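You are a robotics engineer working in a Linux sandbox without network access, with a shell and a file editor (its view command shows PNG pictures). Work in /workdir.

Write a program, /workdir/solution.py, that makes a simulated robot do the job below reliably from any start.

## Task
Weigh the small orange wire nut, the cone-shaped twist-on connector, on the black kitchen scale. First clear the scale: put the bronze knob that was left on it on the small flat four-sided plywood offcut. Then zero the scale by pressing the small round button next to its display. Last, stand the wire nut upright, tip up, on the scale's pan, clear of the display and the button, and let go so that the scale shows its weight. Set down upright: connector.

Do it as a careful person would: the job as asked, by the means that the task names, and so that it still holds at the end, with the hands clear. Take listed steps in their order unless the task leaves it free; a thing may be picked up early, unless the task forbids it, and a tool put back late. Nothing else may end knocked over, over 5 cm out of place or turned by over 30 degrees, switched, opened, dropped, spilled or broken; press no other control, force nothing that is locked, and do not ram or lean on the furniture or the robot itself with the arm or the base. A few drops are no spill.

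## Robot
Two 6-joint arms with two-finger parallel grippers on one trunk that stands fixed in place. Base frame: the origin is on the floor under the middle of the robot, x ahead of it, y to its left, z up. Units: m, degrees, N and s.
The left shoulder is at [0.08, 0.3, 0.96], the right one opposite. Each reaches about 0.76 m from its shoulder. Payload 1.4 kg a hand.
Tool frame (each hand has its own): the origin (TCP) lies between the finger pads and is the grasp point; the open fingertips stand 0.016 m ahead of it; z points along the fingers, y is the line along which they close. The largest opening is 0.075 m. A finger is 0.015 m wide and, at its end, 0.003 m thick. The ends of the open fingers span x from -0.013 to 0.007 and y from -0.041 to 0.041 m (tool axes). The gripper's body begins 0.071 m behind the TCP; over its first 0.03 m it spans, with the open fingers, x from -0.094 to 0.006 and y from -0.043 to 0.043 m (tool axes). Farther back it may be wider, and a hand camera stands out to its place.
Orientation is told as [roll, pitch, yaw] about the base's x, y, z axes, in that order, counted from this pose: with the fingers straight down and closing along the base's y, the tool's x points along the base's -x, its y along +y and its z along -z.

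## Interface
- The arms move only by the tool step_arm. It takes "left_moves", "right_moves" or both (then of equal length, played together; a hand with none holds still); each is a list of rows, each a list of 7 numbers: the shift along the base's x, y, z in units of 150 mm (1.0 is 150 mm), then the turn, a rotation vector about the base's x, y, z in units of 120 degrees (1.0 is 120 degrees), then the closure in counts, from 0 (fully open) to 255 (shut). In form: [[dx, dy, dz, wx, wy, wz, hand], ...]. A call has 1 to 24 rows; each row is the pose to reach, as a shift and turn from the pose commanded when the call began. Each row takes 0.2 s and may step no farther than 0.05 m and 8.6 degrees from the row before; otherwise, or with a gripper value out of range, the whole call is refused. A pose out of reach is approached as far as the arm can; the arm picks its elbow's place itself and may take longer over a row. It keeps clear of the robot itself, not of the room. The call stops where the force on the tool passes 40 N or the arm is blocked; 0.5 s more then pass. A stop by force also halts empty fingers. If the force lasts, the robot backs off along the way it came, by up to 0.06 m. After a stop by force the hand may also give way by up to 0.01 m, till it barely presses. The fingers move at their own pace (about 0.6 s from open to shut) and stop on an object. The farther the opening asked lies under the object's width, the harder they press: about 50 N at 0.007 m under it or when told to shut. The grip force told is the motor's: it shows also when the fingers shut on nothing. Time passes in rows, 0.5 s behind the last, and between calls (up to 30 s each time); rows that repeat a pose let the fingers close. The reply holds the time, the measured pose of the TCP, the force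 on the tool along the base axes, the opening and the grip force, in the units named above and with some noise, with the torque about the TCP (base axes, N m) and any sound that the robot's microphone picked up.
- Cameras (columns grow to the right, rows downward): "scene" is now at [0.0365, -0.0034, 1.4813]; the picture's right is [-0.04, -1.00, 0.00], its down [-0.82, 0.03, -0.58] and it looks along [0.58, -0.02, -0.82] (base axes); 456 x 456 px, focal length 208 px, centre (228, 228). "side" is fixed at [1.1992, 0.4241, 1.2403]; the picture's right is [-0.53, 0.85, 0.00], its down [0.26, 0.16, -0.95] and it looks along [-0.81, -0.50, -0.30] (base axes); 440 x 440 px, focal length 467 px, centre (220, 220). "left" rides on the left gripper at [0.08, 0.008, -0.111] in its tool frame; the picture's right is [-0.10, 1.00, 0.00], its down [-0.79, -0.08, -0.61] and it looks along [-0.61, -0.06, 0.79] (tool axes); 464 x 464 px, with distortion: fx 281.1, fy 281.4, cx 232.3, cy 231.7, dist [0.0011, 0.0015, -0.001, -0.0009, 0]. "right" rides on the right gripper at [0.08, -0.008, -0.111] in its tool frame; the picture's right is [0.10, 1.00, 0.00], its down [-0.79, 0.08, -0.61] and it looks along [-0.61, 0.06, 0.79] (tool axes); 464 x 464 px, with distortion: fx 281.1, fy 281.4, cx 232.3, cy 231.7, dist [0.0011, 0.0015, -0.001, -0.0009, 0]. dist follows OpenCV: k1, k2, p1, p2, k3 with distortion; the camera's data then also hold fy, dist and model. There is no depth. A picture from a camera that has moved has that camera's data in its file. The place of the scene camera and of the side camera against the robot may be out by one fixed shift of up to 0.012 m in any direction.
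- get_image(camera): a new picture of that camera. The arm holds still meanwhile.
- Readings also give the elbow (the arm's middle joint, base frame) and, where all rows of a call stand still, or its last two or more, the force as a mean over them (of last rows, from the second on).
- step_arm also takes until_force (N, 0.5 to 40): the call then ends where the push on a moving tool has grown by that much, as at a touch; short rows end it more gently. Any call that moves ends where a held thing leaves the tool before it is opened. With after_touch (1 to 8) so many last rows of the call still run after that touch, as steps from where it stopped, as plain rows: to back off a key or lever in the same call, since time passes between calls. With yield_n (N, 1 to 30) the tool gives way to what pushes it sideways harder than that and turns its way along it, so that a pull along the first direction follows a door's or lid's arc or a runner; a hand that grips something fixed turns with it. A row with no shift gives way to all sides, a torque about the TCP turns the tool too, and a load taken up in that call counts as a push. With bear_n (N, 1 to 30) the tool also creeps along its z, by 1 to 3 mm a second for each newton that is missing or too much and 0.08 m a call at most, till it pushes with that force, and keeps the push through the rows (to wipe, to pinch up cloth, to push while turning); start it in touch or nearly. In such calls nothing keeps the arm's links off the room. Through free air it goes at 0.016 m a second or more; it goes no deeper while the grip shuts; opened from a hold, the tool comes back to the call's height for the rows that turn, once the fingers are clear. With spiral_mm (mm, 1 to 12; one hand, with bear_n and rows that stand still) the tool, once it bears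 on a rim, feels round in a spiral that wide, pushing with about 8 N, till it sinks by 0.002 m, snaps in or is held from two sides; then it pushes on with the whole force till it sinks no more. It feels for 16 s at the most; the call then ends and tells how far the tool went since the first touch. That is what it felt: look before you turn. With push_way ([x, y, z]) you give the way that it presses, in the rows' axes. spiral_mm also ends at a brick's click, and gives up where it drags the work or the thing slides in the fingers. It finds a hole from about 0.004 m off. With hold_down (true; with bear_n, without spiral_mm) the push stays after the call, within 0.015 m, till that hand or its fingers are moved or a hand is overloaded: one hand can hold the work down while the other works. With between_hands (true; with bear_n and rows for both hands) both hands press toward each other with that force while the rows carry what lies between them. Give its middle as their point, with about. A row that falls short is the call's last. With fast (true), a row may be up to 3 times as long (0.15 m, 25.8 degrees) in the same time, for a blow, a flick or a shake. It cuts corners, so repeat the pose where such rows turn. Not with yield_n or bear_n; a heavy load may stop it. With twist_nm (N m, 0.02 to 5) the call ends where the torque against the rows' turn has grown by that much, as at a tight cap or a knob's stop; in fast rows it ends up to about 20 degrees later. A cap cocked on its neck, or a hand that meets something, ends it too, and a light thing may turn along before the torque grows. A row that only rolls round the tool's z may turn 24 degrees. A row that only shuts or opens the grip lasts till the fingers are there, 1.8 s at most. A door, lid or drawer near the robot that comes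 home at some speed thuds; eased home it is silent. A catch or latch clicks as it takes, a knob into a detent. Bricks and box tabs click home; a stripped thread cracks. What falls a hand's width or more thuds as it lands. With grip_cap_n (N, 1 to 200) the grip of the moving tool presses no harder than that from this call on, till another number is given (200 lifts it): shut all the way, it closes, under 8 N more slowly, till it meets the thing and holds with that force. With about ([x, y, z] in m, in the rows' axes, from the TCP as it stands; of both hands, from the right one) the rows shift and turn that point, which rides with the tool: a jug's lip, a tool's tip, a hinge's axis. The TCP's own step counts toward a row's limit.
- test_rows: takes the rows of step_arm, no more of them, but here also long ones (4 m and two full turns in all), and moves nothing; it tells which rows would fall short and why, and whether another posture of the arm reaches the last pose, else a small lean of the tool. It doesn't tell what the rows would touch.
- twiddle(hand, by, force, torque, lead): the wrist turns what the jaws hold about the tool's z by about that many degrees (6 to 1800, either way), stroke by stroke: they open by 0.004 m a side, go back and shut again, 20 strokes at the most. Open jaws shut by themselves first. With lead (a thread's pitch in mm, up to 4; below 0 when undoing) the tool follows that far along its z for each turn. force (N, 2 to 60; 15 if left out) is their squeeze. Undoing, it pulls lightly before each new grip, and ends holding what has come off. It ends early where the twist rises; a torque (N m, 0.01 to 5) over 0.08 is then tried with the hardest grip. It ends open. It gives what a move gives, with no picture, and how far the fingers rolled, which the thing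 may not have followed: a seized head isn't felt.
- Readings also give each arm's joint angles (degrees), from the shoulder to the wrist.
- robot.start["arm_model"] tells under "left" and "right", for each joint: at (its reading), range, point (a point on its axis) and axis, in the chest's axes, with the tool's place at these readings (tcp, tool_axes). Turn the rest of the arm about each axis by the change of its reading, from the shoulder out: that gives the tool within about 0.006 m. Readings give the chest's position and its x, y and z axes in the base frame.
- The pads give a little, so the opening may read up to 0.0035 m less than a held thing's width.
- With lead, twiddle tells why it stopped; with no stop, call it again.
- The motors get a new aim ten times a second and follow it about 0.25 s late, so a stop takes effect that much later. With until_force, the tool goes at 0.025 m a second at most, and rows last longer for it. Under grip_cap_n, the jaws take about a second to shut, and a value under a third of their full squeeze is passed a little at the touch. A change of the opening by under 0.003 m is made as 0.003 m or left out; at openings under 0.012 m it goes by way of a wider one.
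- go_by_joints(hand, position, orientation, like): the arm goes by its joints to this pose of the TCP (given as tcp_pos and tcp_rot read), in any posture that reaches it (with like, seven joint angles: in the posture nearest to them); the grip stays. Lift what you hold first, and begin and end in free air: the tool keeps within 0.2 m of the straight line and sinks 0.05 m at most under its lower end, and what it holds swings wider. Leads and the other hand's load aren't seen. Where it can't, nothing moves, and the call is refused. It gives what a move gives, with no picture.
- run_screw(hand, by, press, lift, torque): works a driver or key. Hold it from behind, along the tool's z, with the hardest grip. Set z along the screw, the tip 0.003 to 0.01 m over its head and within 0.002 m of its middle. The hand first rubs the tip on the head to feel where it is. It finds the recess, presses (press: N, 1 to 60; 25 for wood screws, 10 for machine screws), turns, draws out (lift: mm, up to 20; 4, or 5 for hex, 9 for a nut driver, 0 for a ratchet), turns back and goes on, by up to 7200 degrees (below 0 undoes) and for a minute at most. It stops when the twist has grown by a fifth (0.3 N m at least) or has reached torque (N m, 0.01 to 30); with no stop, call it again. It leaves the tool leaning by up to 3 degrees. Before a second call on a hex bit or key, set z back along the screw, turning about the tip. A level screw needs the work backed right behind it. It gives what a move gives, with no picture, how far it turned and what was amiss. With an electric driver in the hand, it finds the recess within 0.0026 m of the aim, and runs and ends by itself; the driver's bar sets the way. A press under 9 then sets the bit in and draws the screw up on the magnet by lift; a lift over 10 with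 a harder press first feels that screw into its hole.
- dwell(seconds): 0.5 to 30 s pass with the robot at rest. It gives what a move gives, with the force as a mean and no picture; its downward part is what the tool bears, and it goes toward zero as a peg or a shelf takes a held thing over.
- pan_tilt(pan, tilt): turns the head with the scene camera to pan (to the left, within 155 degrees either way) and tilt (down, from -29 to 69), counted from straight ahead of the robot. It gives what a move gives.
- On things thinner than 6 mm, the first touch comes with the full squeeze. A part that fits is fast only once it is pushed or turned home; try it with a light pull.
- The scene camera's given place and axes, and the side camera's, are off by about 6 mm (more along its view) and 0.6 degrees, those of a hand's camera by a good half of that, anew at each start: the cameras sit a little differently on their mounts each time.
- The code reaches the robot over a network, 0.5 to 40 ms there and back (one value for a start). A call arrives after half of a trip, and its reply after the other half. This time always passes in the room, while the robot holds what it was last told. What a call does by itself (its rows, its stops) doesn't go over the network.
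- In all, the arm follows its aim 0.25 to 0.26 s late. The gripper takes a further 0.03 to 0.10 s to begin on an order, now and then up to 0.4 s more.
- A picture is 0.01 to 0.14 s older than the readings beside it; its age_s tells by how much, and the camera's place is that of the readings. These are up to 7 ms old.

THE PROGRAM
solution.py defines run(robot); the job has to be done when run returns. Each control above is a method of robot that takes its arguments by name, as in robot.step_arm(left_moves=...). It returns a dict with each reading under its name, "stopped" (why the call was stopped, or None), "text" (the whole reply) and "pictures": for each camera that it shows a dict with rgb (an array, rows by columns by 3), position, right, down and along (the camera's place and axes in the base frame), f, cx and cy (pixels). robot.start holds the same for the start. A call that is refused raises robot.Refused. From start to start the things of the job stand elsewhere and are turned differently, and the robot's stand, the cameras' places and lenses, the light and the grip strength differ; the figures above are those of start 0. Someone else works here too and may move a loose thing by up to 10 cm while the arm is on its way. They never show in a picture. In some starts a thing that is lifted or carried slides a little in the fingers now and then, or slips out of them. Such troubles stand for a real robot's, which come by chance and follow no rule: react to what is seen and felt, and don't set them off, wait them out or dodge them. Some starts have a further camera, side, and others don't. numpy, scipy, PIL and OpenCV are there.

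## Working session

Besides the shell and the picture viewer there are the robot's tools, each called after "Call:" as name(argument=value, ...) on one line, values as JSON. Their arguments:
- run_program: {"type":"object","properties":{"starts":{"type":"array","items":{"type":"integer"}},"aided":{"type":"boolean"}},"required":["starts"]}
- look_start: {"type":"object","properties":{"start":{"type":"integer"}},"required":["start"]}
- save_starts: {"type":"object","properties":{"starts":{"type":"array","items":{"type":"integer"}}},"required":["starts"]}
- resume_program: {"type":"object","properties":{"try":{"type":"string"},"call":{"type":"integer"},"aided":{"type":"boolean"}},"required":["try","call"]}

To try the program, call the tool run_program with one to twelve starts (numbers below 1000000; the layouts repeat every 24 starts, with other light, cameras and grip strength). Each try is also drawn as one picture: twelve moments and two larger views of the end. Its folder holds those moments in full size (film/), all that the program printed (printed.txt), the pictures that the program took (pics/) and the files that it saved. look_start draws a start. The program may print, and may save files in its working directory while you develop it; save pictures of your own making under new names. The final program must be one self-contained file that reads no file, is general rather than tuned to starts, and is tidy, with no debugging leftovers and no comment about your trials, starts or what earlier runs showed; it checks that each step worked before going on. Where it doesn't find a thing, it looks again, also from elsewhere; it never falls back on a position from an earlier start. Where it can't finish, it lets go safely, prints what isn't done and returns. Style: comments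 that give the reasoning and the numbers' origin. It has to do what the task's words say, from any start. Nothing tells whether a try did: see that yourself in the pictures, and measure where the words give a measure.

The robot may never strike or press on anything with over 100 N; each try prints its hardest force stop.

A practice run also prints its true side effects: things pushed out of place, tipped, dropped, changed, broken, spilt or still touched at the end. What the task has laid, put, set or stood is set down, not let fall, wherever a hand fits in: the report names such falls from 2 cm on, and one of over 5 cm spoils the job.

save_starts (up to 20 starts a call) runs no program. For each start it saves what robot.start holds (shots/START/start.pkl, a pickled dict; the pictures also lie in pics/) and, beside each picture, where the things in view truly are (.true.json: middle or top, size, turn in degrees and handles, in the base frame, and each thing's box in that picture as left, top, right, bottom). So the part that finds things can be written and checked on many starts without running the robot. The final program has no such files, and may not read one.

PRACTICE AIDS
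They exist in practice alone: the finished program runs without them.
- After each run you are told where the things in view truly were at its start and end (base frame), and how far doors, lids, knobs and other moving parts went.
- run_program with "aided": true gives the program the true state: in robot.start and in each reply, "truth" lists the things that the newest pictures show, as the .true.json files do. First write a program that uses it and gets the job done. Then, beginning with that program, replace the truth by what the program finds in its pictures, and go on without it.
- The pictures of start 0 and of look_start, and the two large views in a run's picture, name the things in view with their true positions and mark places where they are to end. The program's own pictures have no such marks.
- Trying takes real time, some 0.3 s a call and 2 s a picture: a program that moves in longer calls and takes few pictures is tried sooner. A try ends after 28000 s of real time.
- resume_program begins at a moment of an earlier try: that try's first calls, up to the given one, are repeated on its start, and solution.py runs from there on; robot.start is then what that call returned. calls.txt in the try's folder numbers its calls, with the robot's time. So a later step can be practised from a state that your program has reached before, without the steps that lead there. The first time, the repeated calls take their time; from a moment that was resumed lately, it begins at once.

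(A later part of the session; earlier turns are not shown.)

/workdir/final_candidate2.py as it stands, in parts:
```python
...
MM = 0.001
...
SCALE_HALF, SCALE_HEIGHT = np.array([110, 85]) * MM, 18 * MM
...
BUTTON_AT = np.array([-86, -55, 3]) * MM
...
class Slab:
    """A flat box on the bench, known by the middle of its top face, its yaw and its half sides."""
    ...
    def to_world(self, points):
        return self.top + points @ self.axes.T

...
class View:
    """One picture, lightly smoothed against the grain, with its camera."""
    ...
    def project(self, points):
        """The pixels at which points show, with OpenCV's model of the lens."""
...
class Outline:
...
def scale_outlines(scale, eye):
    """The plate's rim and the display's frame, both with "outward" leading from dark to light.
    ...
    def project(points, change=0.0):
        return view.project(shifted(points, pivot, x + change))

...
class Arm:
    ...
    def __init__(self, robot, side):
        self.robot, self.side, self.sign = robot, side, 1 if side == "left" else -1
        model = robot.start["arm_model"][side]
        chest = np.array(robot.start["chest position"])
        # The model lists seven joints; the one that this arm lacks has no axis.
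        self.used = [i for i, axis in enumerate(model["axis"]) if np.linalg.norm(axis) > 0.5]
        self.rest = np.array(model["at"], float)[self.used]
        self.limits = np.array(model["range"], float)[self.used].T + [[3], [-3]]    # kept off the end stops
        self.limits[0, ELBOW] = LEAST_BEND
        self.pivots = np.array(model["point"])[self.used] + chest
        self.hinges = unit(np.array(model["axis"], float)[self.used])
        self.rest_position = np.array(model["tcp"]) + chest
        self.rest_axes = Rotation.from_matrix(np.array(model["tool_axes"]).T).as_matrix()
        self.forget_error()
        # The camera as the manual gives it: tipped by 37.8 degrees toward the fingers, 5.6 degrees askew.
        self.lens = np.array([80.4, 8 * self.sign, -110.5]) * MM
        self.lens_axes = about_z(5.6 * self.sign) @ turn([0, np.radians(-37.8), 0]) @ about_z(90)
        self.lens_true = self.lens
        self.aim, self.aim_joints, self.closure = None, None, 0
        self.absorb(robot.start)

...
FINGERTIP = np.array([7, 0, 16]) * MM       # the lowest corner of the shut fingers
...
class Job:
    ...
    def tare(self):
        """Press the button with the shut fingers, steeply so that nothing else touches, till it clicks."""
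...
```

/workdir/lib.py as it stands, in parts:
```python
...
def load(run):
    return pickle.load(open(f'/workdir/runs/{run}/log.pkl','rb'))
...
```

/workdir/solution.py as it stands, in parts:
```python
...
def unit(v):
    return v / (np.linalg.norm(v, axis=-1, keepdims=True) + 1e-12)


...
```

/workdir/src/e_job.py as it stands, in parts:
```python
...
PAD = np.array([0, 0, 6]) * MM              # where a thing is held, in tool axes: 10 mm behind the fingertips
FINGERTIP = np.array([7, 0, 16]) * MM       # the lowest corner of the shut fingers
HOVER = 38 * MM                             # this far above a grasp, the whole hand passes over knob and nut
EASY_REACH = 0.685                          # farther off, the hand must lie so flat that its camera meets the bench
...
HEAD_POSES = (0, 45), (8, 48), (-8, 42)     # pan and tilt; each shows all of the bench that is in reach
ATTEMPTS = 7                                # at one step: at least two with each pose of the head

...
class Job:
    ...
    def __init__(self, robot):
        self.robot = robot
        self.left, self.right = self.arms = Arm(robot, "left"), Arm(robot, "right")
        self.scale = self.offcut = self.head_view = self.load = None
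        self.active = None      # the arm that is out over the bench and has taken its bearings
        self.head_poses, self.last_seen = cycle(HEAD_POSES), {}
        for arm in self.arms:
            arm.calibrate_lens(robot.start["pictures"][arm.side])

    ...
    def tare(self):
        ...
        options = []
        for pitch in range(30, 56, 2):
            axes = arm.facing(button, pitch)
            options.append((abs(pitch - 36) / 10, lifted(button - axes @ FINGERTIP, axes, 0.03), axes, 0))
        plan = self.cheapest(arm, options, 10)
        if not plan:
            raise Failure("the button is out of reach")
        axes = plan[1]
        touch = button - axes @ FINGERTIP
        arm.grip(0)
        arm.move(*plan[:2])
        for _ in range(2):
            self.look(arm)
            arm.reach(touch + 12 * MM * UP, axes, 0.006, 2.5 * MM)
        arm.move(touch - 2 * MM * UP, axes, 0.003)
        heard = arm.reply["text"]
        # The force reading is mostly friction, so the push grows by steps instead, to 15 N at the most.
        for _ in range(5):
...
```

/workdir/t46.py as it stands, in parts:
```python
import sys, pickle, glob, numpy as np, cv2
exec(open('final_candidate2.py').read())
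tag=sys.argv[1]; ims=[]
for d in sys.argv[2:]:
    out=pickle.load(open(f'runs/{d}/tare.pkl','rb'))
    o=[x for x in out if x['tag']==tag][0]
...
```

Call:
run_program(starts=[1032,1012,1016])

```text
start 1032: the program ran to its end; ended at 93 s after 79 calls; force stops 0; side effects: none; picture: runs/032_start1032/film.png
truly, at the start (base frame, m): bronze cabinet knob middle [0.658, 0.044, 0.911], turned 164.0 degrees; plywood offcut middle [0.658, -0.272, 0.889], turned 1.0 degrees; kitchen scale tare button middle [0.564, -0.055, 0.899], slid to -0.0 (shut 0.0, open 0.002); wire connector middle [0.701, 0.257, 0.892], turned 124.0 degrees; kitchen scale pan top [0.668, 0.0, 0.898], turned -90.0 degrees; shelf support clip middle [0.66, 0.26, 0.886], turned 90.0 degrees; kitchen scale middle [0.65, 0.0, 0.889], turned -90.0 degrees; cedar shim middle [0.71, -0.58, 0.883], turned 88.0 degrees; third hinge screw middle [0.83, 0.356, 0.912], slid to 0.0 (shut 0.0, open 0.014); cedar shim middle [0.76, -0.58, 0.883], turned 93.0 degrees
truly, at the end (base frame, m): bronze cabinet knob middle [0.658, 0.044, 0.911], turned 164.0 degrees; plywood offcut middle [0.658, -0.272, 0.889], turned 1.0 degrees; kitchen scale tare button middle [0.564, -0.055, 0.899], slid to -0.0 (shut 0.0, open 0.002); wire connector middle [0.701, 0.257, 0.892], turned 124.0 degrees; kitchen scale pan top [0.668, 0.0, 0.898], turned -90.0 degrees; kitchen scale middle [0.65, 0.0, 0.889], turned -90.0 degrees; shelf support clip middle [0.66, 0.26, 0.886], turned 90.0 degrees; first hinge screw middle [0.83, 0.116, 0.912], slid to 0.0 (shut 0.0, open 0.014); second hinge screw middle [0.83, 0.164, 0.912], slid to 0.0 (shut 0.0, open 0.014); upturned drawer box middle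 [0.92, -0.2, 0.925], turned 90.0 degrees
truly, parts that move: kitchen scale tare button slides from 0 (shut) to 2 (open) mm: -0 at the start, -0 to 2 on the way, -0 at the end; third hinge screw slides from 0 (shut) to 14 (open) mm: 0 at the start, 0 to 0 on the way, 0 at the end; vise crank handle turns from 0 (shut) to 2880 (open) degrees: 0 at the start, 0 to 0 on the way, 0 at the end; vise sliding jaw slides from 0 (shut) to 48 (open) mm: 0 at the start, 0 to 0 on the way, 0 at the end; first hinge screw slides from 0 (shut) to 14 (open) mm: 0 at the start, 0 to 0 on the way, 0 at the end; second hinge screw slides from 0 (shut) to 14 (open) mm: 0 at the start, 0 to 0 on the way, 0 at the end
0 False 2 [ 0.2 -1.   0.6] | -4 True 0 [-3.2  0.7  0.5] | -8 True 0 [-10.5  -0.2   2.5] | -12 True 0 [-12.2  -0.7   0.3] | -16 True 0 [-16.1   0.4   0.3] | -20 True 0 [-20.    0.4  -0. ] |

start 1012: the program ran to its end; ended at 89 s after 77 calls; force stops 0; side effects: none; picture: runs/032_start1012/film.png
truly, at the start (base frame, m): bronze cabinet knob middle [0.622, -0.005, 0.911], turned -123.0 degrees; plywood offcut middle [0.672, -0.175, 0.889], turned 57.0 degrees; kitchen scale tare button middle [0.564, -0.055, 0.899], slid to -0.0 (shut 0.0, open 0.002); wire connector middle [0.738, 0.182, 0.892], turned 31.0 degrees; kitchen scale pan top [0.668, 0.0, 0.898], turned -90.0 degrees; shelf support clip middle [0.66, 0.26, 0.886], turned 90.0 degrees; kitchen scale middle [0.65, 0.0, 0.889], turned -90.0 degrees; cedar shim middle [0.71, -0.58, 0.883], turned 88.0 degrees; cedar shim middle [0.76, -0.58, 0.883], turned 93.0 degrees
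truly, at the end (base frame, m): bronze cabinet knob middle [0.622, -0.005, 0.911], turned -123.0 degrees; plywood offcut middle [0.672, -0.175, 0.889], turned 57.0 degrees; kitchen scale tare button middle [0.564, -0.055, 0.899], slid to -0.0 (shut 0.0, open 0.002); wire connector middle [0.738, 0.182, 0.892], turned 31.0 degrees; kitchen scale pan top [0.668, 0.0, 0.898], turned -90.0 degrees; kitchen scale middle [0.65, 0.0, 0.889], turned -90.0 degrees; shelf support clip middle [0.66, 0.26, 0.886], turned 90.0 degrees; first hinge screw middle [0.83, 0.116, 0.912], slid to 0.0 (shut 0.0, open 0.014); second hinge screw middle [0.83, 0.164, 0.912], slid to 0.0 (shut 0.0, open 0.014); upturned drawer box middle [0.92, -0.2, 0.925], turned 90.0 degrees
truly, parts that move: kitchen scale tare button slides from 0 (shut) to 2 (open) mm: -0 at the start, -0 to 2 on the way, -0 at the end; vise crank handle turns from 0 (shut) to 2880 (open) degrees: 0 at the start, 0 to 0 on the way, 0 at the end; vise sliding jaw slides from 0 (shut) to 48 (open) mm: 0 at the start, 0 to 0 on the way, 0 at the end; first hinge screw slides from 0 (shut) to 14 (open) mm: 0 at the start, 0 to 0 on the way, 0 at the end; second hinge screw slides from 0 (shut) to 14 (open) mm: 0 at the start, 0 to 0 on the way, 0 at the end
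0 True 0 [ 0.3  0.7 -1.3] | -4 True 0 [-3.8 -0.4 -1.2] | -8 True 0 [-8.3 -1.3 -1.4] | -12 True 0 [-11.7  -0.4  -1.6] | -16 True 0 [-16.6  -0.6  -1.9] | -20 False 2 [-19.8   0.2  -2. ] |

start 1016: the program ran to its end; ended at 107 s after 92 calls; force stops 0; side effects: none; picture: runs/032_start1016/film.png
truly, at the start (base frame, m): bronze cabinet knob middle [0.617, 0.04, 0.911], turned -113.0 degrees; plywood offcut middle [0.604, -0.146, 0.889], turned -142.0 degrees; kitchen scale tare button middle [0.564, -0.005, 0.899], slid to -0.0 (shut 0.0, open 0.002); wire connector middle [0.712, 0.249, 0.892], turned 63.0 degrees; kitchen scale pan top [0.668, 0.05, 0.898], turned -90.0 degrees; shelf support clip middle [0.66, 0.31, 0.886], turned 90.0 degrees; kitchen scale middle [0.65, 0.05, 0.889], turned -90.0 degrees; cedar shim middle [0.71, -0.53, 0.883], turned 88.0 degrees; cedar shim middle [0.76, -0.53, 0.883], turned 93.0 degrees; second hinge screw middle [0.83, 0.214, 0.912], slid to 0.0 (shut 0.0, open 0.014)
truly, at the end (base frame, m): bronze cabinet knob middle [0.617, 0.04, 0.911], turned -113.0 degrees; plywood offcut middle [0.604, -0.146, 0.889], turned -142.0 degrees; kitchen scale tare button middle [0.564, -0.005, 0.899], slid to -0.0 (shut 0.0, open 0.002); wire connector middle [0.712, 0.249, 0.892], turned 63.0 degrees; kitchen scale pan top [0.668, 0.05, 0.898], turned -90.0 degrees; kitchen scale middle [0.65, 0.05, 0.889], turned -90.0 degrees; shelf support clip middle [0.66, 0.31, 0.886], turned 90.0 degrees; first hinge screw middle [0.83, 0.166, 0.912], slid to 0.0 (shut 0.0, open 0.014); second hinge screw middle [0.83, 0.214, 0.912], slid to 0.0 (shut 0.0, open 0.014); upturned drawer box middle [0.92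, -0.15, 0.925], turned 90.0 degrees
truly, parts that move: kitchen scale tare button slides from 0 (shut) to 2 (open) mm: -0 at the start, -0 to 1.5 on the way, -0 at the end; second hinge screw slides from 0 (shut) to 14 (open) mm: 0 at the start, 0 to 0 on the way, 0 at the end; vise crank handle turns from 0 (shut) to 2880 (open) degrees: 0 at the start, 0 to 0 on the way, 0 at the end; vise sliding jaw slides from 0 (shut) to 48 (open) mm: 0 at the start, 0 to 0 on the way, 0 at the end; first hinge screw slides from 0 (shut) to 14 (open) mm: 0 at the start, 0 to 0 on the way, 0 at the end
0 True 1 [-4.2 -1.3 -0.3] | -4 True 1 [-6.2 -0.7  0.4] | -8 True 0 [-7.7 -0.3  0.9] | -12 True 0 [-11.7  -0.2  -0.1] | -16 False 2 [-18.4   0.4  -1.4] | -20 False 2 [-21.2   0.3  -1.6] |
```

```bash
cd /workdir && cp final_candidate2.py solution.py && cat > t47.py <<'E'
import sys, pickle, glob, numpy as np, cv2
exec(open('final_candidate2.py').read())
ims=[]
for d in sys.argv[1:]:
  out=pickle.load(open(f'runs/{d}/tare.pkl','rb'))
  for pre in ('side_','press_'):
   for off in (0,-8,-12,-20):
    o=[x for x in out if x['tag']==pre+str(off)][0]
    v=View(o['shot']); p,a=o['after']; v.eye,v.axes=p+a@o['lens'],a@o['lens_axes']
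    p,a=o['right']
    sc=Slab(*o['scale'],SCALE_HALF); b=sc.to_world(BUTTON_AT)
    ang=np.linspace(0,2*np.pi,24,endpoint=False)
    circ=v.project(b+9*MM*np.c_[np.cos(ang),np.sin(ang),0*ang]); tip=v.project(p+a@FINGERTIP)
    c=v.project(b); S=5 if pre=='press_' else 6; W=330
    M=np.array([[-S,0,W/2+S*c[0]],[0,-S,W/2+S*c[1]]])
    im=cv2.warpAffine(o['shot']['rgb'],M,(W,W),flags=cv2.INTER_CUBIC)
    im=np.clip(255*(im/255.)**0.6,0,255).astype(np.uint8)
    for q in circ: cv2.circle(im,tuple(np.round(M@[*q,1]).astype(int)),1,(0,255,0),-1)
    cv2.circle(im,tuple(np.round(M@[*tip,1]).astype(int)),2,(255,0,0),-1)
    for ol in scale_outlines(sc,v.eye):
        for q in v.project(ol.points): cv2.circle(im,tuple(np.round(M@[*q,1]).astype(int)),1,(0,255,255),-1)
    cv2.putText(im,d[-4:]+pre+str(off),(2,14),0,.5,(255,255,0)); ims.append(im)
cv2.imwrite('v/m.png',np.vstack([np.hstack(ims[i:i+4]) for i in range(0,len(ims),4)])[...,::-1])
E
python3 t47.py 032_start1032 032_start1012
```

```text
(no output)
```

View /workdir/v/m.png

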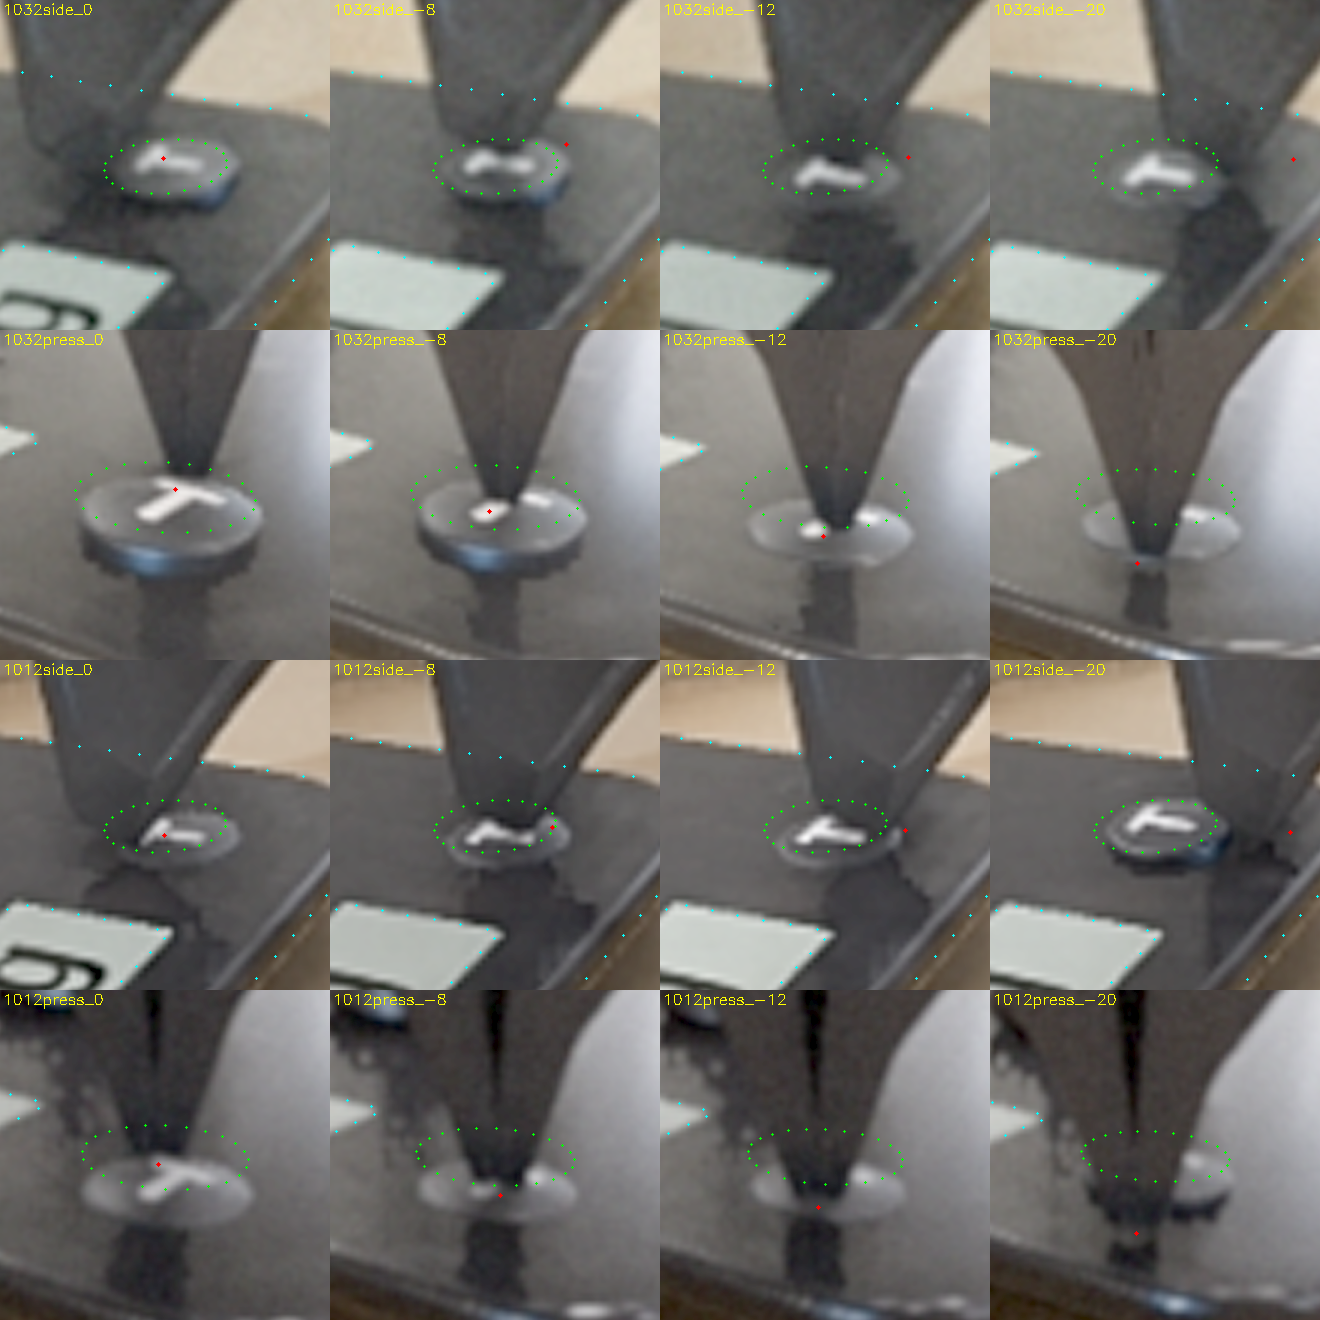

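```bash
cd /workdir && cp -r src src_v4 && python3 - <<'E'
p='src/e_job.py'; s=open(p).read()
old='''FINGERTIP = np.array([7, 0, 16]) * MM       # the lowest corner of the shut fingers
'''
new='''FINGERTIP = np.array([0, 0, 21]) * MM       # the middle of the shut fingers' blunt end, as measured from the side
'''
assert old in s; s=s.replace(old,new)
old='''ATTEMPTS = 7 '''
new='''BUTTON_AIMS = 0, 5 * MM, -5 * MM            # from its middle; about half its radius farther and nearer
ATTEMPTS = 7 '''
assert old in s; s=s.replace(old,new)
old='''        self.head_poses, self.last_seen = cycle(HEAD_POSES), {}
'''
new='''        self.head_poses, self.button_aims, self.last_seen = cycle(HEAD_POSES), cycle(BUTTON_AIMS), {}
'''
assert old in s; s=s.replace(old,new)
old='''        touch = button - axes @ FINGERTIP
'''
new='''        # The hand camera's flat view leaves the distance least sure, so after a miss the aim is moved along it.
        touch = button - axes @ FINGERTIP + next(self.button_aims) * unit(axes[:, 2] * [1, 1, 0])
'''
assert old in s; s=s.replace(old,new)
open(p,'w').write(s)
E
cat src/[a-y]_*.py > solution.py && python -m py_compile solution.py && awk 'length>120' solution.py; grep -n "FINGERTIP" solution.py; cp solution.py final_candidate3.py; md5sum solution.py
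```

```text
774:FINGERTIP = np.array([0, 0, 21]) * MM       # the middle of the shut fingers' blunt end, as measured from the side
1127:            options.append((abs(pitch - 36) / 10, lifted(button - axes @ FINGERTIP, axes, 0.03), axes, 0))
1133:        touch = button - axes @ FINGERTIP + next(self.button_aims) * unit(axes[:, 2] * [1, 1, 0])
e4bb5efafc43f52a58e01dd7788b6a5d  solution.py
```

Call:
run_program(starts=[1032,1036,1037,1038,1039,1040,1041,1042,1043,1044,1045,1046])

```text
start 1032: the program ran to its end; ended at 179 s after 100 calls; force stops 0; side effects: none; picture: runs/033_start1032/film.png
truly, at the start (base frame, m): bronze cabinet knob middle [0.658, 0.044, 0.911], turned 164.0 degrees; plywood offcut middle [0.658, -0.272, 0.889], turned 1.0 degrees; kitchen scale tare button middle [0.564, -0.055, 0.899], slid to -0.0 (shut 0.0, open 0.002); wire connector middle [0.701, 0.257, 0.892], turned 124.0 degrees; kitchen scale pan top [0.668, 0.0, 0.898], turned -90.0 degrees; shelf support clip middle [0.66, 0.26, 0.886], turned 90.0 degrees; kitchen scale middle [0.65, 0.0, 0.889], turned -90.0 degrees; cedar shim middle [0.71, -0.58, 0.883], turned 88.0 degrees; third hinge screw middle [0.83, 0.356, 0.912], slid to 0.0 (shut 0.0, open 0.014); cedar shim middle [0.76, -0.58, 0.883], turned 93.0 degrees
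truly, at the end (base frame, m): bronze cabinet knob middle [0.657, -0.275, 0.911], turned 137.0 degrees; plywood offcut middle [0.658, -0.272, 0.889], turned 1.0 degrees; kitchen scale tare button middle [0.564, -0.055, 0.899], slid to -0.0 (shut 0.0, open 0.002); wire connector middle [0.653, 0.013, 0.91], turned 102.0 degrees; kitchen scale pan top [0.668, 0.0, 0.898], turned -90.0 degrees; cedar shim middle [0.71, -0.58, 0.883], turned 88.0 degrees; shelf support clip middle [0.66, 0.26, 0.886], turned 90.0 degrees; cedar shim middle [0.76, -0.58, 0.883], turned 93.0 degrees; vise crank handle middle [0.401, -0.88, 0.959], turned to 0.0 degrees (shut 0.0, open 2880.0); vise sliding jaw middle [0.517, -0.88, 0.96], slid to 0.0 (shut 0.0, open 0.048); flat marking pencil middle [0.77, 0.632, 0.883], turned 98.0 degrees
truly, parts that move: kitchen scale tare button slides from 0 (shut) to 2 (open) mm: -0 at the start, -0 to 2 on the way, -0 at the end; third hinge screw slides from 0 (shut) to 14 (open) mm: 0 at the start, 0 to 0 on the way, 0 at the end; vise crank handle turns from 0 (shut) to 2880 (open) degrees: 0 at the start, 0 to 0 on the way, 0 at the end; vise sliding jaw slides from 0 (shut) to 48 (open) mm: 0 at the start, 0 to 0 on the way, 0 at the end; first hinge screw slides from 0 (shut) to 14 (open) mm: 0 at the start, 0 to 0 on the way, 0 at the end; second hinge screw slides from 0 (shut) to 14 (open) mm: 0 at the start, 0 to 0 on the way, 0 at the end; fourth hinge screw slides from 0 (shut) to 14 (open) mm: 14 at the start, 14 to 14 on the way, 14 at the end; first dowel slides from 0 (shut) to 16 (open) mm: 0 at the start, 0 to 0 on the way, 0 at the end

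start 1036: the program ran to its end; ended at 153 s after 99 calls; force stops 0; side effects: none; picture: runs/033_start1036/film.png
truly, at the start (base frame, m): bronze cabinet knob middle [0.622, -0.005, 0.911], turned -123.0 degrees; plywood offcut middle [0.672, -0.175, 0.889], turned 57.0 degrees; kitchen scale tare button middle [0.564, -0.055, 0.899], slid to -0.0 (shut 0.0, open 0.002); wire connector middle [0.738, 0.182, 0.892], turned 31.0 degrees; kitchen scale pan top [0.668, 0.0, 0.898], turned -90.0 degrees; shelf support clip middle [0.66, 0.26, 0.886], turned 90.0 degrees; kitchen scale middle [0.65, 0.0, 0.889], turned -90.0 degrees; cedar shim middle [0.71, -0.58, 0.883], turned 88.0 degrees; cedar shim middle [0.76, -0.58, 0.883], turned 93.0 degrees
truly, at the end (base frame, m): bronze cabinet knob middle [0.672, -0.177, 0.911], turned -140.0 degrees; plywood offcut middle [0.672, -0.175, 0.889], turned 57.0 degrees; kitchen scale tare button middle [0.564, -0.055, 0.899], slid to -0.0 (shut 0.0, open 0.002); wire connector middle [0.652, -0.001, 0.91], turned 12.0 degrees; kitchen scale pan top [0.668, 0.0, 0.898], turned -90.0 degrees; cedar shim middle [0.71, -0.58, 0.883], turned 88.0 degrees; shelf support clip middle [0.66, 0.26, 0.886], turned 90.0 degrees; cedar shim middle [0.76, -0.58, 0.883], turned 93.0 degrees; flat marking pencil middle [0.77, 0.632, 0.883], turned 98.0 degrees; vise sliding jaw middle [0.517, -0.88, 0.96], slid to 0.0 (shut 0.0, open 0.048); marking awl middle [0.824, 0.61, 0.894], turned 94.0 degrees
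truly, parts that move: kitchen scale tare button slides from 0 (shut) to 2 (open) mm: -0 at the start, -0 to 2 on the way, -0 at the end; first hinge screw slides from 0 (shut) to 14 (open) mm: 0 at the start, 0 to 0 on the way, 0 at the end; second hinge screw slides from 0 (shut) to 14 (open) mm: 0 at the start, 0 to 0 on the way, 0 at the end; third hinge screw slides from 0 (shut) to 14 (open) mm: 0 at the start, 0 to 0 on the way, 0 at the end; fourth hinge screw slides from 0 (shut) to 14 (open) mm: 14 at the start, 14 to 14 on the way, 14 at the end; vise sliding jaw slides from 0 (shut) to 48 (open) mm: 0 at the start, 0 to 0 on the way, 0 at the end

start 1037: the program ran to its end; ended at 191 s after 106 calls; force stops 0; side effects: none; picture: runs/033_start1037/film.png
truly, at the start (base frame, m): bronze cabinet knob middle [0.739, 0.043, 0.911], turned 82.0 degrees; plywood offcut middle [0.516, -0.138, 0.889], turned 63.0 degrees; kitchen scale tare button middle [0.564, -0.005, 0.899], slid to -0.0 (shut 0.0, open 0.002); wire connector middle [0.724, 0.332, 0.892], turned -50.0 degrees; kitchen scale pan top [0.668, 0.05, 0.898], turned -90.0 degrees; shelf support clip middle [0.66, 0.31, 0.886], turned 90.0 degrees; kitchen scale middle [0.65, 0.05, 0.889], turned -90.0 degrees; cedar shim middle [0.71, -0.53, 0.883], turned 88.0 degrees; cedar shim middle [0.76, -0.53, 0.883], turned 93.0 degrees; second hinge screw middle [0.83, 0.214, 0.912], slid to 0.0 (shut 0.0, open 0.014)
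truly, at the end (base frame, m): bronze cabinet knob middle [0.52, -0.14, 0.911], turned 72.0 degrees; plywood offcut middle [0.516, -0.138, 0.889], turned 63.0 degrees; kitchen scale tare button middle [0.564, -0.005, 0.899], slid to -0.0 (shut 0.0, open 0.002); wire connector middle [0.67, 0.048, 0.91], turned -75.0 degrees; kitchen scale pan top [0.668, 0.05, 0.898], turned -90.0 degrees; shelf support clip middle [0.66, 0.31, 0.886], turned 90.0 degrees; cedar shim middle [0.71, -0.53, 0.883], turned 88.0 degrees; vise sliding jaw middle [0.517, -0.83, 0.96], slid to 0.0 (shut 0.0, open 0.048); cedar shim middle [0.76, -0.53, 0.883], turned 93.0 degrees; flat marking pencil middle [0.77, 0.682, 0.883], turned 98.0 degrees
truly, parts that move: kitchen scale tare button slides from 0 (shut) to 2 (open) mm: -0 at the start, -0 to 2 on the way, -0 at the end; second hinge screw slides from 0 (shut) to 14 (open) mm: 0 at the start, 0 to 0 on the way, 0 at the end; vise sliding jaw slides from 0 (shut) to 48 (open) mm: 0 at the start, 0 to 0 on the way, 0 at the end; first hinge screw slides from 0 (shut) to 14 (open) mm: 0 at the start, 0 to 0 on the way, 0 at the end; third hinge screw slides from 0 (shut) to 14 (open) mm: 0 at the start, 0 to 0 on the way, 0 at the end; fourth hinge screw slides from 0 (shut) to 14 (open) mm: 14 at the start, 14 to 14 on the way, 14 at the end; first dowel slides from 0 (shut) to 16 (open) mm: 0 at the start, 0 to 0 on the way, 0 at the end

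start 1038: the program ran to its end; ended at 131 s after 80 calls; force stops 0; side effects: none; picture: runs/033_start1038/film.png
truly, at the start (base frame, m): bronze cabinet knob middle [0.596, 0.06, 0.911], turned 46.0 degrees; plywood offcut middle [0.572, -0.261, 0.889], turned -148.0 degrees; kitchen scale tare button middle [0.564, -0.055, 0.899], slid to -0.0 (shut 0.0, open 0.002); wire connector middle [0.598, 0.109, 0.892], turned -135.0 degrees; kitchen scale pan top [0.668, 0.0, 0.898], turned -90.0 degrees; kitchen scale middle [0.65, 0.0, 0.889], turned -90.0 degrees; cedar shim middle [0.71, -0.58, 0.883], turned 88.0 degrees; cedar shim middle [0.76, -0.58, 0.883], turned 93.0 degrees
truly, at the end (base frame, m): bronze cabinet knob middle [0.571, -0.259, 0.911], turned 14.0 degrees; plywood offcut middle [0.572, -0.261, 0.889], turned -148.0 degrees; kitchen scale tare button middle [0.564, -0.055, 0.899], slid to -0.0 (shut 0.0, open 0.002); wire connector middle [0.652, 0.013, 0.91], turned -140.0 degrees; kitchen scale pan top [0.668, 0.0, 0.898], turned -90.0 degrees; cedar shim middle [0.71, -0.58, 0.883], turned 88.0 degrees; cedar shim middle [0.76, -0.58, 0.883], turned 93.0 degrees; flat marking pencil middle [0.77, 0.632, 0.883], turned 98.0 degrees; vise sliding jaw middle [0.517, -0.88, 0.96], slid to 0.0 (shut 0.0, open 0.048); marking awl middle [0.824, 0.61, 0.894], turned 94.0 degrees
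truly, parts that move: kitchen scale tare button slides from 0 (shut) to 2 (open) mm: -0 at the start, -0 to 2 on the way, -0 at the end; vise crank handle turns from 0 (shut) to 2880 (open) degrees: 0 at the start, 0 to 0 on the way, 0 at the end; vise sliding jaw slides from 0 (shut) to 48 (open) mm: 0 at the start, 0 to 0 on the way, 0 at the end; first hinge screw slides from 0 (shut) to 14 (open) mm: 0 at the start, 0 to 0 on the way, 0 at the end; second hinge screw slides from 0 (shut) to 14 (open) mm: 0 at the start, 0 to 0 on the way, 0 at the end; third hinge screw slides from 0 (shut) to 14 (open) mm: 0 at the start, 0 to 0 on the way, 0 at the end

start 1039: the program ran to its end; ended at 125 s after 76 calls; force stops 0; side effects: none; picture: runs/033_start1039/film.png
truly, at the start (base frame, m): bronze cabinet knob middle [0.624, 0.064, 0.911], turned 93.0 degrees; plywood offcut middle [0.648, -0.114, 0.889], turned 140.0 degrees; kitchen scale tare button middle [0.564, -0.005, 0.899], slid to -0.0 (shut 0.0, open 0.002); wire connector middle [0.715, 0.241, 0.892], turned -62.0 degrees; kitchen scale pan top [0.668, 0.05, 0.898], turned -90.0 degrees; shelf support clip middle [0.66, 0.31, 0.886], turned 90.0 degrees; kitchen scale middle [0.65, 0.05, 0.889], turned -90.0 degrees; cedar shim middle [0.71, -0.53, 0.883], turned 88.0 degrees; cedar shim middle [0.76, -0.53, 0.883], turned 93.0 degrees; second hinge screw middle [0.83, 0.214, 0.912], slid to 0.0 (shut 0.0, open 0.014)
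truly, at the end (base frame, m): bronze cabinet knob middle [0.649, -0.113, 0.911], turned 78.0 degrees; plywood offcut middle [0.648, -0.114, 0.889], turned 140.0 degrees; kitchen scale tare button middle [0.564, -0.005, 0.899], slid to -0.0 (shut 0.0, open 0.002); wire connector middle [0.669, 0.049, 0.91], turned -79.0 degrees; kitchen scale pan top [0.668, 0.05, 0.898], turned -90.0 degrees; shelf support clip middle [0.66, 0.31, 0.886], turned 90.0 degrees; cedar shim middle [0.71, -0.53, 0.883], turned 88.0 degrees; vise crank handle middle [0.401, -0.83, 0.959], turned to 0.0 degrees (shut 0.0, open 2880.0); vise sliding jaw middle [0.517, -0.83, 0.96], slid to 0.0 (shut 0.0, open 0.048); cedar shim middle [0.76, -0.53, 0.883], turned 93.0 degrees; flat marking pencil middle [0.77, 0.682, 0.883], turned 98.0 degrees
truly, parts that move: kitchen scale tare button slides from 0 (shut) to 2 (open) mm: -0 at the start, -0 to 1.2 on the way, -0 at the end; second hinge screw slides from 0 (shut) to 14 (open) mm: 0 at the start, 0 to 0 on the way, 0 at the end; vise crank handle turns from 0 (shut) to 2880 (open) degrees: 0 at the start, 0 to 0 on the way, 0 at the end; vise sliding jaw slides from 0 (shut) to 48 (open) mm: 0 at the start, 0 to 0 on the way, 0 at the end; first hinge screw slides from 0 (shut) to 14 (open) mm: 0 at the start, 0 to 0 on the way, 0 at the end; third hinge screw slides from 0 (shut) to 14 (open) mm: 0 at the start, 0 to 0 on the way, 0 at the end; fourth hinge screw slides from 0 (shut) to 14 (open) mm: 14 at the start, 14 to 14 on the way, 14 at the end

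start 1040: the program ran to its end; ended at 215 s after 117 calls; force stops 0; side effects: none; picture: runs/033_start1040/film.png
truly, at the start (base frame, m): bronze cabinet knob middle [0.617, 0.04, 0.911], turned -113.0 degrees; plywood offcut middle [0.604, -0.146, 0.889], turned -142.0 degrees; kitchen scale tare button middle [0.564, -0.005, 0.899], slid to -0.0 (shut 0.0, open 0.002); wire connector middle [0.712, 0.249, 0.892], turned 63.0 degrees; kitchen scale pan top [0.668, 0.05, 0.898], turned -90.0 degrees; shelf support clip middle [0.66, 0.31, 0.886], turned 90.0 degrees; kitchen scale middle [0.65, 0.05, 0.889], turned -90.0 degrees; cedar shim middle [0.71, -0.53, 0.883], turned 88.0 degrees; cedar shim middle [0.76, -0.53, 0.883], turned 93.0 degrees
truly, at the end (base frame, m): bronze cabinet knob middle [0.601, -0.147, 0.911], turned -130.0 degrees; plywood offcut middle [0.604, -0.146, 0.889], turned -142.0 degrees; kitchen scale tare button middle [0.564, -0.005, 0.899], slid to -0.0 (shut 0.0, open 0.002); wire connector middle [0.668, 0.049, 0.91], turned 49.0 degrees; kitchen scale pan top [0.668, 0.05, 0.898], turned -90.0 degrees; cedar shim middle [0.71, -0.53, 0.883], turned 88.0 degrees; shelf support clip middle [0.66, 0.31, 0.886], turned 90.0 degrees; vise crank handle middle [0.401, -0.83, 0.959], turned to 0.0 degrees (shut 0.0, open 2880.0); cedar shim middle [0.76, -0.53, 0.883], turned 93.0 degrees; vise sliding jaw middle [0.517, -0.83, 0.96], slid to 0.0 (shut 0.0, open 0.048)
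truly, parts that move: kitchen scale tare button slides from 0 (shut) to 2 (open) mm: -0 at the start, -0 to 2 on the way, -0 at the end; vise crank handle turns from 0 (shut) to 2880 (open) degrees: 0 at the start, 0 to 0 on the way, 0 at the end; vise sliding jaw slides from 0 (shut) to 48 (open) mm: 0 at the start, 0 to 0 on the way, 0 at the end; first hinge screw slides from 0 (shut) to 14 (open) mm: 0 at the start, 0 to 0 on the way, 0 at the end; second hinge screw slides from 0 (shut) to 14 (open) mm: 0 at the start, 0 to 0 on the way, 0 at the end; third hinge screw slides from 0 (shut) to 14 (open) mm: 0 at the start, 0 to 0 on the way, 0 at the end; fourth hinge screw slides from 0 (shut) to 14 (open) mm: 14 at the start, 14 to 14 on the way, 14 at the end
Trying to put the knob on the offcut: the knob is no longer where it was seen.

start 1041: the program ran to its end; ended at 124 s after 76 calls; force stops 0; side effects: none; picture: runs/033_start1041/film.png
truly, at the start (base frame, m): bronze cabinet knob middle [0.618, 0.059, 0.911], turned -141.0 degrees; plywood offcut middle [0.577, -0.156, 0.889], turned -112.0 degrees; kitchen scale tare button middle [0.564, -0.005, 0.899], slid to -0.0 (shut 0.0, open 0.002); wire connector middle [0.698, 0.226, 0.892], turned -20.0 degrees; kitchen scale pan top [0.668, 0.05, 0.898], turned -90.0 degrees; shelf support clip middle [0.66, 0.31, 0.886], turned 90.0 degrees; kitchen scale middle [0.65, 0.05, 0.889], turned -90.0 degrees; cedar shim middle [0.71, -0.53, 0.883], turned 88.0 degrees; cedar shim middle [0.76, -0.53, 0.883], turned 93.0 degrees; second hinge screw middle [0.83, 0.214, 0.912], slid to 0.0 (shut 0.0, open 0.014)
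truly, at the end (base frame, m): bronze cabinet knob middle [0.579, -0.155, 0.911], turned -159.0 degrees; plywood offcut middle [0.577, -0.156, 0.889], turned -112.0 degrees; kitchen scale tare button middle [0.564, -0.005, 0.899], slid to -0.0 (shut 0.0, open 0.002); wire connector middle [0.653, 0.048, 0.91], turned -36.0 degrees; kitchen scale pan top [0.668, 0.05, 0.898], turned -90.0 degrees; shelf support clip middle [0.66, 0.31, 0.886], turned 90.0 degrees; cedar shim middle [0.71, -0.53, 0.883], turned 88.0 degrees; cedar shim middle [0.76, -0.53, 0.883], turned 93.0 degrees; vise sliding jaw middle [0.517, -0.83, 0.96], slid to 0.0 (shut 0.0, open 0.048); flat marking pencil middle [0.77, 0.682, 0.883], turned 98.0 degrees
truly, parts that move: kitchen scale tare button slides from 0 (shut) to 2 (open) mm: -0 at the start, -0 to 2 on the way, -0 at the end; second hinge screw slides from 0 (shut) to 14 (open) mm: 0 at the start, 0 to 0 on the way, 0 at the end; vise crank handle turns from 0 (shut) to 2880 (open) degrees: 0 at the start, 0 to 0 on the way, 0 at the end; vise sliding jaw slides from 0 (shut) to 48 (open) mm: 0 at the start, 0 to 0 on the way, 0 at the end; first hinge screw slides from 0 (shut) to 14 (open) mm: 0 at the start, 0 to 0 on the way, 0 at the end; third hinge screw slides from 0 (shut) to 14 (open) mm: 0 at the start, 0 to 0 on the way, 0 at the end; fourth hinge screw slides from 0 (shut) to 14 (open) mm: 14 at the start, 14 to 14 on the way, 14 at the end

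start 1042: the program ran to its end; ended at 130 s after 79 calls; force stops 0; side effects: none; picture: runs/033_start1042/film.png
truly, at the start (base frame, m): bronze cabinet knob middle [0.631, 0.012, 0.911], turned -54.0 degrees; plywood offcut middle [0.694, -0.235, 0.889], turned -95.0 degrees; kitchen scale tare button middle [0.564, -0.055, 0.899], slid to -0.0 (shut 0.0, open 0.002); wire connector middle [0.643, 0.171, 0.892], turned -42.0 degrees; kitchen scale pan top [0.668, 0.0, 0.898], turned -90.0 degrees; shelf support clip middle [0.66, 0.26, 0.886], turned 90.0 degrees; kitchen scale middle [0.65, 0.0, 0.889], turned -90.0 degrees; cedar shim middle [0.71, -0.58, 0.883], turned 88.0 degrees; third hinge screw middle [0.83, 0.356, 0.912], slid to 0.0 (shut 0.0, open 0.014); cedar shim middle [0.76, -0.58, 0.883], turned 93.0 degrees
truly, at the end (base frame, m): bronze cabinet knob middle [0.692, -0.235, 0.911], turned -78.0 degrees; plywood offcut middle [0.694, -0.235, 0.889], turned -95.0 degrees; kitchen scale tare button middle [0.564, -0.055, 0.899], slid to -0.0 (shut 0.0, open 0.002); wire connector middle [0.633, 0.016, 0.91], turned -56.0 degrees; kitchen scale pan top [0.668, 0.0, 0.898], turned -90.0 degrees; cedar shim middle [0.71, -0.58, 0.883], turned 88.0 degrees; shelf support clip middle [0.66, 0.26, 0.886], turned 90.0 degrees; cedar shim middle [0.76, -0.58, 0.883], turned 93.0 degrees; flat marking pencil middle [0.77, 0.632, 0.883], turned 98.0 degrees; vise crank handle middle [0.401, -0.88, 0.959], turned to 0.0 degrees (shut 0.0, open 2880.0); vise sliding jaw middle [0.517, -0.88, 0.96], slid to 0.0 (shut 0.0, open 0.048); third hinge screw middle [0.83, 0.356, 0.912], slid to 0.0 (shut 0.0, open 0.014);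 marking awl middle [0.824, 0.61, 0.894], turned 94.0 degrees
truly, parts that move: kitchen scale tare button slides from 0 (shut) to 2 (open) mm: -0 at the start, -0 to 2 on the way, -0 at the end; third hinge screw slides from 0 (shut) to 14 (open) mm: 0 at the start, 0 to 0 on the way, 0 at the end; vise crank handle turns from 0 (shut) to 2880 (open) degrees: 0 at the start, 0 to 0 on the way, 0 at the end; vise sliding jaw slides from 0 (shut) to 48 (open) mm: 0 at the start, 0 to 0 on the way, 0 at the end; first hinge screw slides from 0 (shut) to 14 (open) mm: 0 at the start, 0 to 0 on the way, 0 at the end; second hinge screw slides from 0 (shut) to 14 (open) mm: 0 at the start, 0 to 0 on the way, 0 at the end; fourth hinge screw slides from 0 (shut) to 14 (open) mm: 14 at the start, 14 to 14 on the way, 14 at the end

start 1043: the program ran to its end; ended at 181 s after 106 calls; force stops 0; side effects: none; picture: runs/033_start1043/film.png
truly, at the start (base frame, m): bronze cabinet knob middle [0.682, 0.068, 0.911], turned -20.0 degrees; plywood offcut middle [0.644, -0.237, 0.889], turned -53.0 degrees; kitchen scale tare button middle [0.564, -0.055, 0.899], slid to -0.0 (shut 0.0, open 0.002); wire connector middle [0.648, 0.13, 0.892], turned 77.0 degrees; kitchen scale pan top [0.668, 0.0, 0.898], turned -90.0 degrees; shelf support clip middle [0.66, 0.26, 0.886], turned 90.0 degrees; kitchen scale middle [0.65, 0.0, 0.889], turned -90.0 degrees; cedar shim middle [0.71, -0.58, 0.883], turned 88.0 degrees; cedar shim middle [0.76, -0.58, 0.883], turned 93.0 degrees
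truly, at the end (base frame, m): bronze cabinet knob middle [0.642, -0.238, 0.911], turned -41.0 degrees; plywood offcut middle [0.644, -0.237, 0.889], turned -53.0 degrees; kitchen scale tare button middle [0.564, -0.055, 0.899], slid to -0.0 (shut 0.0, open 0.002); wire connector middle [0.636, 0.015, 0.91], turned 66.0 degrees; kitchen scale pan top [0.668, 0.0, 0.898], turned -90.0 degrees; cedar shim middle [0.71, -0.58, 0.883], turned 88.0 degrees; shelf support clip middle [0.66, 0.26, 0.886], turned 90.0 degrees; cedar shim middle [0.76, -0.58, 0.883], turned 93.0 degrees; vise crank handle middle [0.401, -0.88, 0.959], turned to 0.0 degrees (shut 0.0, open 2880.0); flat marking pencil middle [0.77, 0.632, 0.883], turned 98.0 degrees; vise sliding jaw middle [0.517, -0.88, 0.96], slid to 0.0 (shut 0.0, open 0.048); marking awl middle [0.824, 0.61, 0.894], turned 94.0 degrees
truly, parts that move: kitchen scale tare button slides from 0 (shut) to 2 (open) mm: -0 at the start, -0 to 2 on the way, -0 at the end; vise crank handle turns from 0 (shut) to 2880 (open) degrees: 0 at the start, 0 to 0 on the way, 0 at the end; vise sliding jaw slides from 0 (shut) to 48 (open) mm: 0 at the start, 0 to 0 on the way, 0 at the end; first hinge screw slides from 0 (shut) to 14 (open) mm: 0 at the start, 0 to 0 on the way, 0 at the end; second hinge screw slides from 0 (shut) to 14 (open) mm: 0 at the start, 0 to 0 on the way, 0 at the end; third hinge screw slides from 0 (shut) to 14 (open) mm: 0 at the start, 0 to 0 on the way, 0 at the end

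start 1044: the program ran to its end; ended at 143 s after 84 calls; force stops 0; side effects: none; picture: runs/033_start1044/film.png
truly, at the start (base frame, m): bronze cabinet knob middle [0.619, -0.004, 0.911], turned -25.0 degrees; plywood offcut middle [0.598, -0.257, 0.889], turned 96.0 degrees; kitchen scale tare button middle [0.564, -0.005, 0.899], slid to -0.0 (shut 0.0, open 0.002); wire connector middle [0.614, 0.156, 0.892], turned 95.0 degrees; kitchen scale pan top [0.668, 0.05, 0.898], turned -90.0 degrees; shelf support clip middle [0.66, 0.31, 0.886], turned 90.0 degrees; kitchen scale middle [0.65, 0.05, 0.889], turned -90.0 degrees; cedar shim middle [0.71, -0.53, 0.883], turned 88.0 degrees; cedar shim middle [0.76, -0.53, 0.883], turned 93.0 degrees; second hinge screw middle [0.83, 0.214, 0.912], slid to 0.0 (shut 0.0, open 0.014)
truly, at the end (base frame, m): bronze cabinet knob middle [0.599, -0.258, 0.911], turned -48.0 degrees; plywood offcut middle [0.598, -0.257, 0.889], turned 96.0 degrees; kitchen scale tare button middle [0.564, -0.005, 0.899], slid to -0.0 (shut 0.0, open 0.002); wire connector middle [0.65, 0.063, 0.91], turned 84.0 degrees; kitchen scale pan top [0.668, 0.05, 0.898], turned -90.0 degrees; shelf support clip middle [0.66, 0.31, 0.886], turned 90.0 degrees; cedar shim middle [0.71, -0.53, 0.883], turned 88.0 degrees; vise sliding jaw middle [0.517, -0.83, 0.96], slid to 0.0 (shut 0.0, open 0.048); cedar shim middle [0.76, -0.53, 0.883], turned 93.0 degrees
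truly, parts that move: kitchen scale tare button slides from 0 (shut) to 2 (open) mm: -0 at the start, -0 to 1.4 on the way, -0 at the end; second hinge screw slides from 0 (shut) to 14 (open) mm: 0 at the start, 0 to 0 on the way, 0 at the end; vise crank handle turns from 0 (shut) to 2880 (open) degrees: 0 at the start, 0 to 0 on the way, 0 at the end; vise sliding jaw slides from 0 (shut) to 48 (open) mm: 0 at the start, 0 to 0 on the way, 0 at the end; first hinge screw slides from 0 (shut) to 14 (open) mm: 0 at the start, 0 to 0 on the way, 0 at the end; third hinge screw slides from 0 (shut) to 14 (open) mm: 0 at the start, 0 to 0 on the way, 0 at the end
Trying to stand the wire nut on the pan: the wire nut is no longer where it was seen.

start 1045: the program ran to its end; ended at 196 s after 107 calls; force stops 0; side effects: none; picture: runs/033_start1045/film.png
truly, at the start (base frame, m): bronze cabinet knob middle [0.678, -0.037, 0.911], turned -140.0 degrees; plywood offcut middle [0.682, -0.168, 0.889], turned -113.0 degrees; kitchen scale tare button middle [0.564, -0.055, 0.899], slid to -0.0 (shut 0.0, open 0.002); wire connector middle [0.645, 0.222, 0.892], turned -173.0 degrees; kitchen scale pan top [0.668, 0.0, 0.898], turned -90.0 degrees; shelf support clip middle [0.66, 0.26, 0.886], turned 90.0 degrees; kitchen scale middle [0.65, 0.0, 0.889], turned -90.0 degrees; cedar shim middle [0.71, -0.58, 0.883], turned 88.0 degrees; cedar shim middle [0.76, -0.58, 0.883], turned 93.0 degrees
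truly, at the end (base frame, m): bronze cabinet knob middle [0.68, -0.167, 0.911], turned -158.0 degrees; plywood offcut middle [0.682, -0.168, 0.889], turned -113.0 degrees; kitchen scale tare button middle [0.564, -0.055, 0.899], slid to -0.0 (shut 0.0, open 0.002); wire connector middle [0.636, -0.001, 0.91], turned 166.0 degrees; kitchen scale pan top [0.668, 0.0, 0.898], turned -90.0 degrees; cedar shim middle [0.71, -0.58, 0.883], turned 88.0 degrees; shelf support clip middle [0.66, 0.26, 0.886], turned 90.0 degrees; cedar shim middle [0.76, -0.58, 0.883], turned 93.0 degrees; flat marking pencil middle [0.77, 0.632, 0.883], turned 98.0 degrees; vise sliding jaw middle [0.517, -0.88, 0.96], slid to 0.0 (shut 0.0, open 0.048); marking awl middle [0.824, 0.61, 0.894], turned 94.0 degrees
truly, parts that move: kitchen scale tare button slides from 0 (shut) to 2 (open) mm: -0 at the start, -0 to 2 on the way, -0 at the end; first hinge screw slides from 0 (shut) to 14 (open) mm: 0 at the start, 0 to 0 on the way, 0 at the end; second hinge screw slides from 0 (shut) to 14 (open) mm: 0 at the start, 0 to 0 on the way, 0 at the end; third hinge screw slides from 0 (shut) to 14 (open) mm: 0 at the start, 0 to 0 on the way, 0 at the end; fourth hinge screw slides from 0 (shut) to 14 (open) mm: 14 at the start, 14 to 14 on the way, 14 at the end; vise sliding jaw slides from 0 (shut) to 48 (open) mm: 0 at the start, 0 to 0 on the way, 0 at the end
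Trying to put the knob on the offcut: the knob is no longer where it was seen.

start 1046: the program ran to its end; ended at 163 s after 93 calls; force stops 0; side effects: none; picture: runs/033_start1046/film.png
truly, at the start (base frame, m): bronze cabinet knob middle [0.656, -0.038, 0.911], turned -155.0 degrees; plywood offcut middle [0.571, -0.35, 0.889], turned -160.0 degrees; kitchen scale tare button middle [0.564, -0.105, 0.899], slid to -0.0 (shut 0.0, open 0.002); wire connector middle [0.722, 0.247, 0.892], turned 108.0 degrees; kitchen scale pan top [0.668, -0.05, 0.898], turned -90.0 degrees; shelf support clip middle [0.66, 0.21, 0.886], turned 90.0 degrees; kitchen scale middle [0.65, -0.05, 0.889], turned -90.0 degrees
truly, at the end (base frame, m): bronze cabinet knob middle [0.572, -0.349, 0.911], turned 180.0 degrees; plywood offcut middle [0.571, -0.35, 0.889], turned -160.0 degrees; kitchen scale tare button middle [0.564, -0.105, 0.899], slid to -0.0 (shut 0.0, open 0.002); wire connector middle [0.636, -0.036, 0.91], turned 83.0 degrees; kitchen scale pan top [0.668, -0.05, 0.898], turned -90.0 degrees; cedar shim middle [0.71, -0.63, 0.883], turned 88.0 degrees; shelf support clip middle [0.66, 0.21, 0.886], turned 90.0 degrees; cedar shim middle [0.76, -0.63, 0.883], turned 93.0 degrees; flat marking pencil middle [0.77, 0.582, 0.883], turned 98.0 degrees; marking awl middle [0.824, 0.56, 0.894], turned 94.0 degrees
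truly, parts that move: kitchen scale tare button slides from 0 (shut) to 2 (open) mm: -0 at the start, -0 to 2 on the way, -0 at the end; first hinge screw slides from 0 (shut) to 14 (open) mm: 0 at the start, 0 to 0 on the way, 0 at the end; second hinge screw slides from 0 (shut) to 14 (open) mm: 0 at the start, 0 to 0 on the way, 0 at the end; third hinge screw slides from 0 (shut) to 14 (open) mm: 0 at the start, 0 to 0 on the way, 0 at the end; first dowel slides from 0 (shut) to 16 (open) mm: 0 at the start, 0 to 0 on the way, 0 at the end; fourth hinge screw slides from 0 (shut) to 14 (open) mm: 14 at the start, 14 to 14 on the way, 14 at the end
Trying to put the knob on the offcut: the knob is no longer where it was seen.
```

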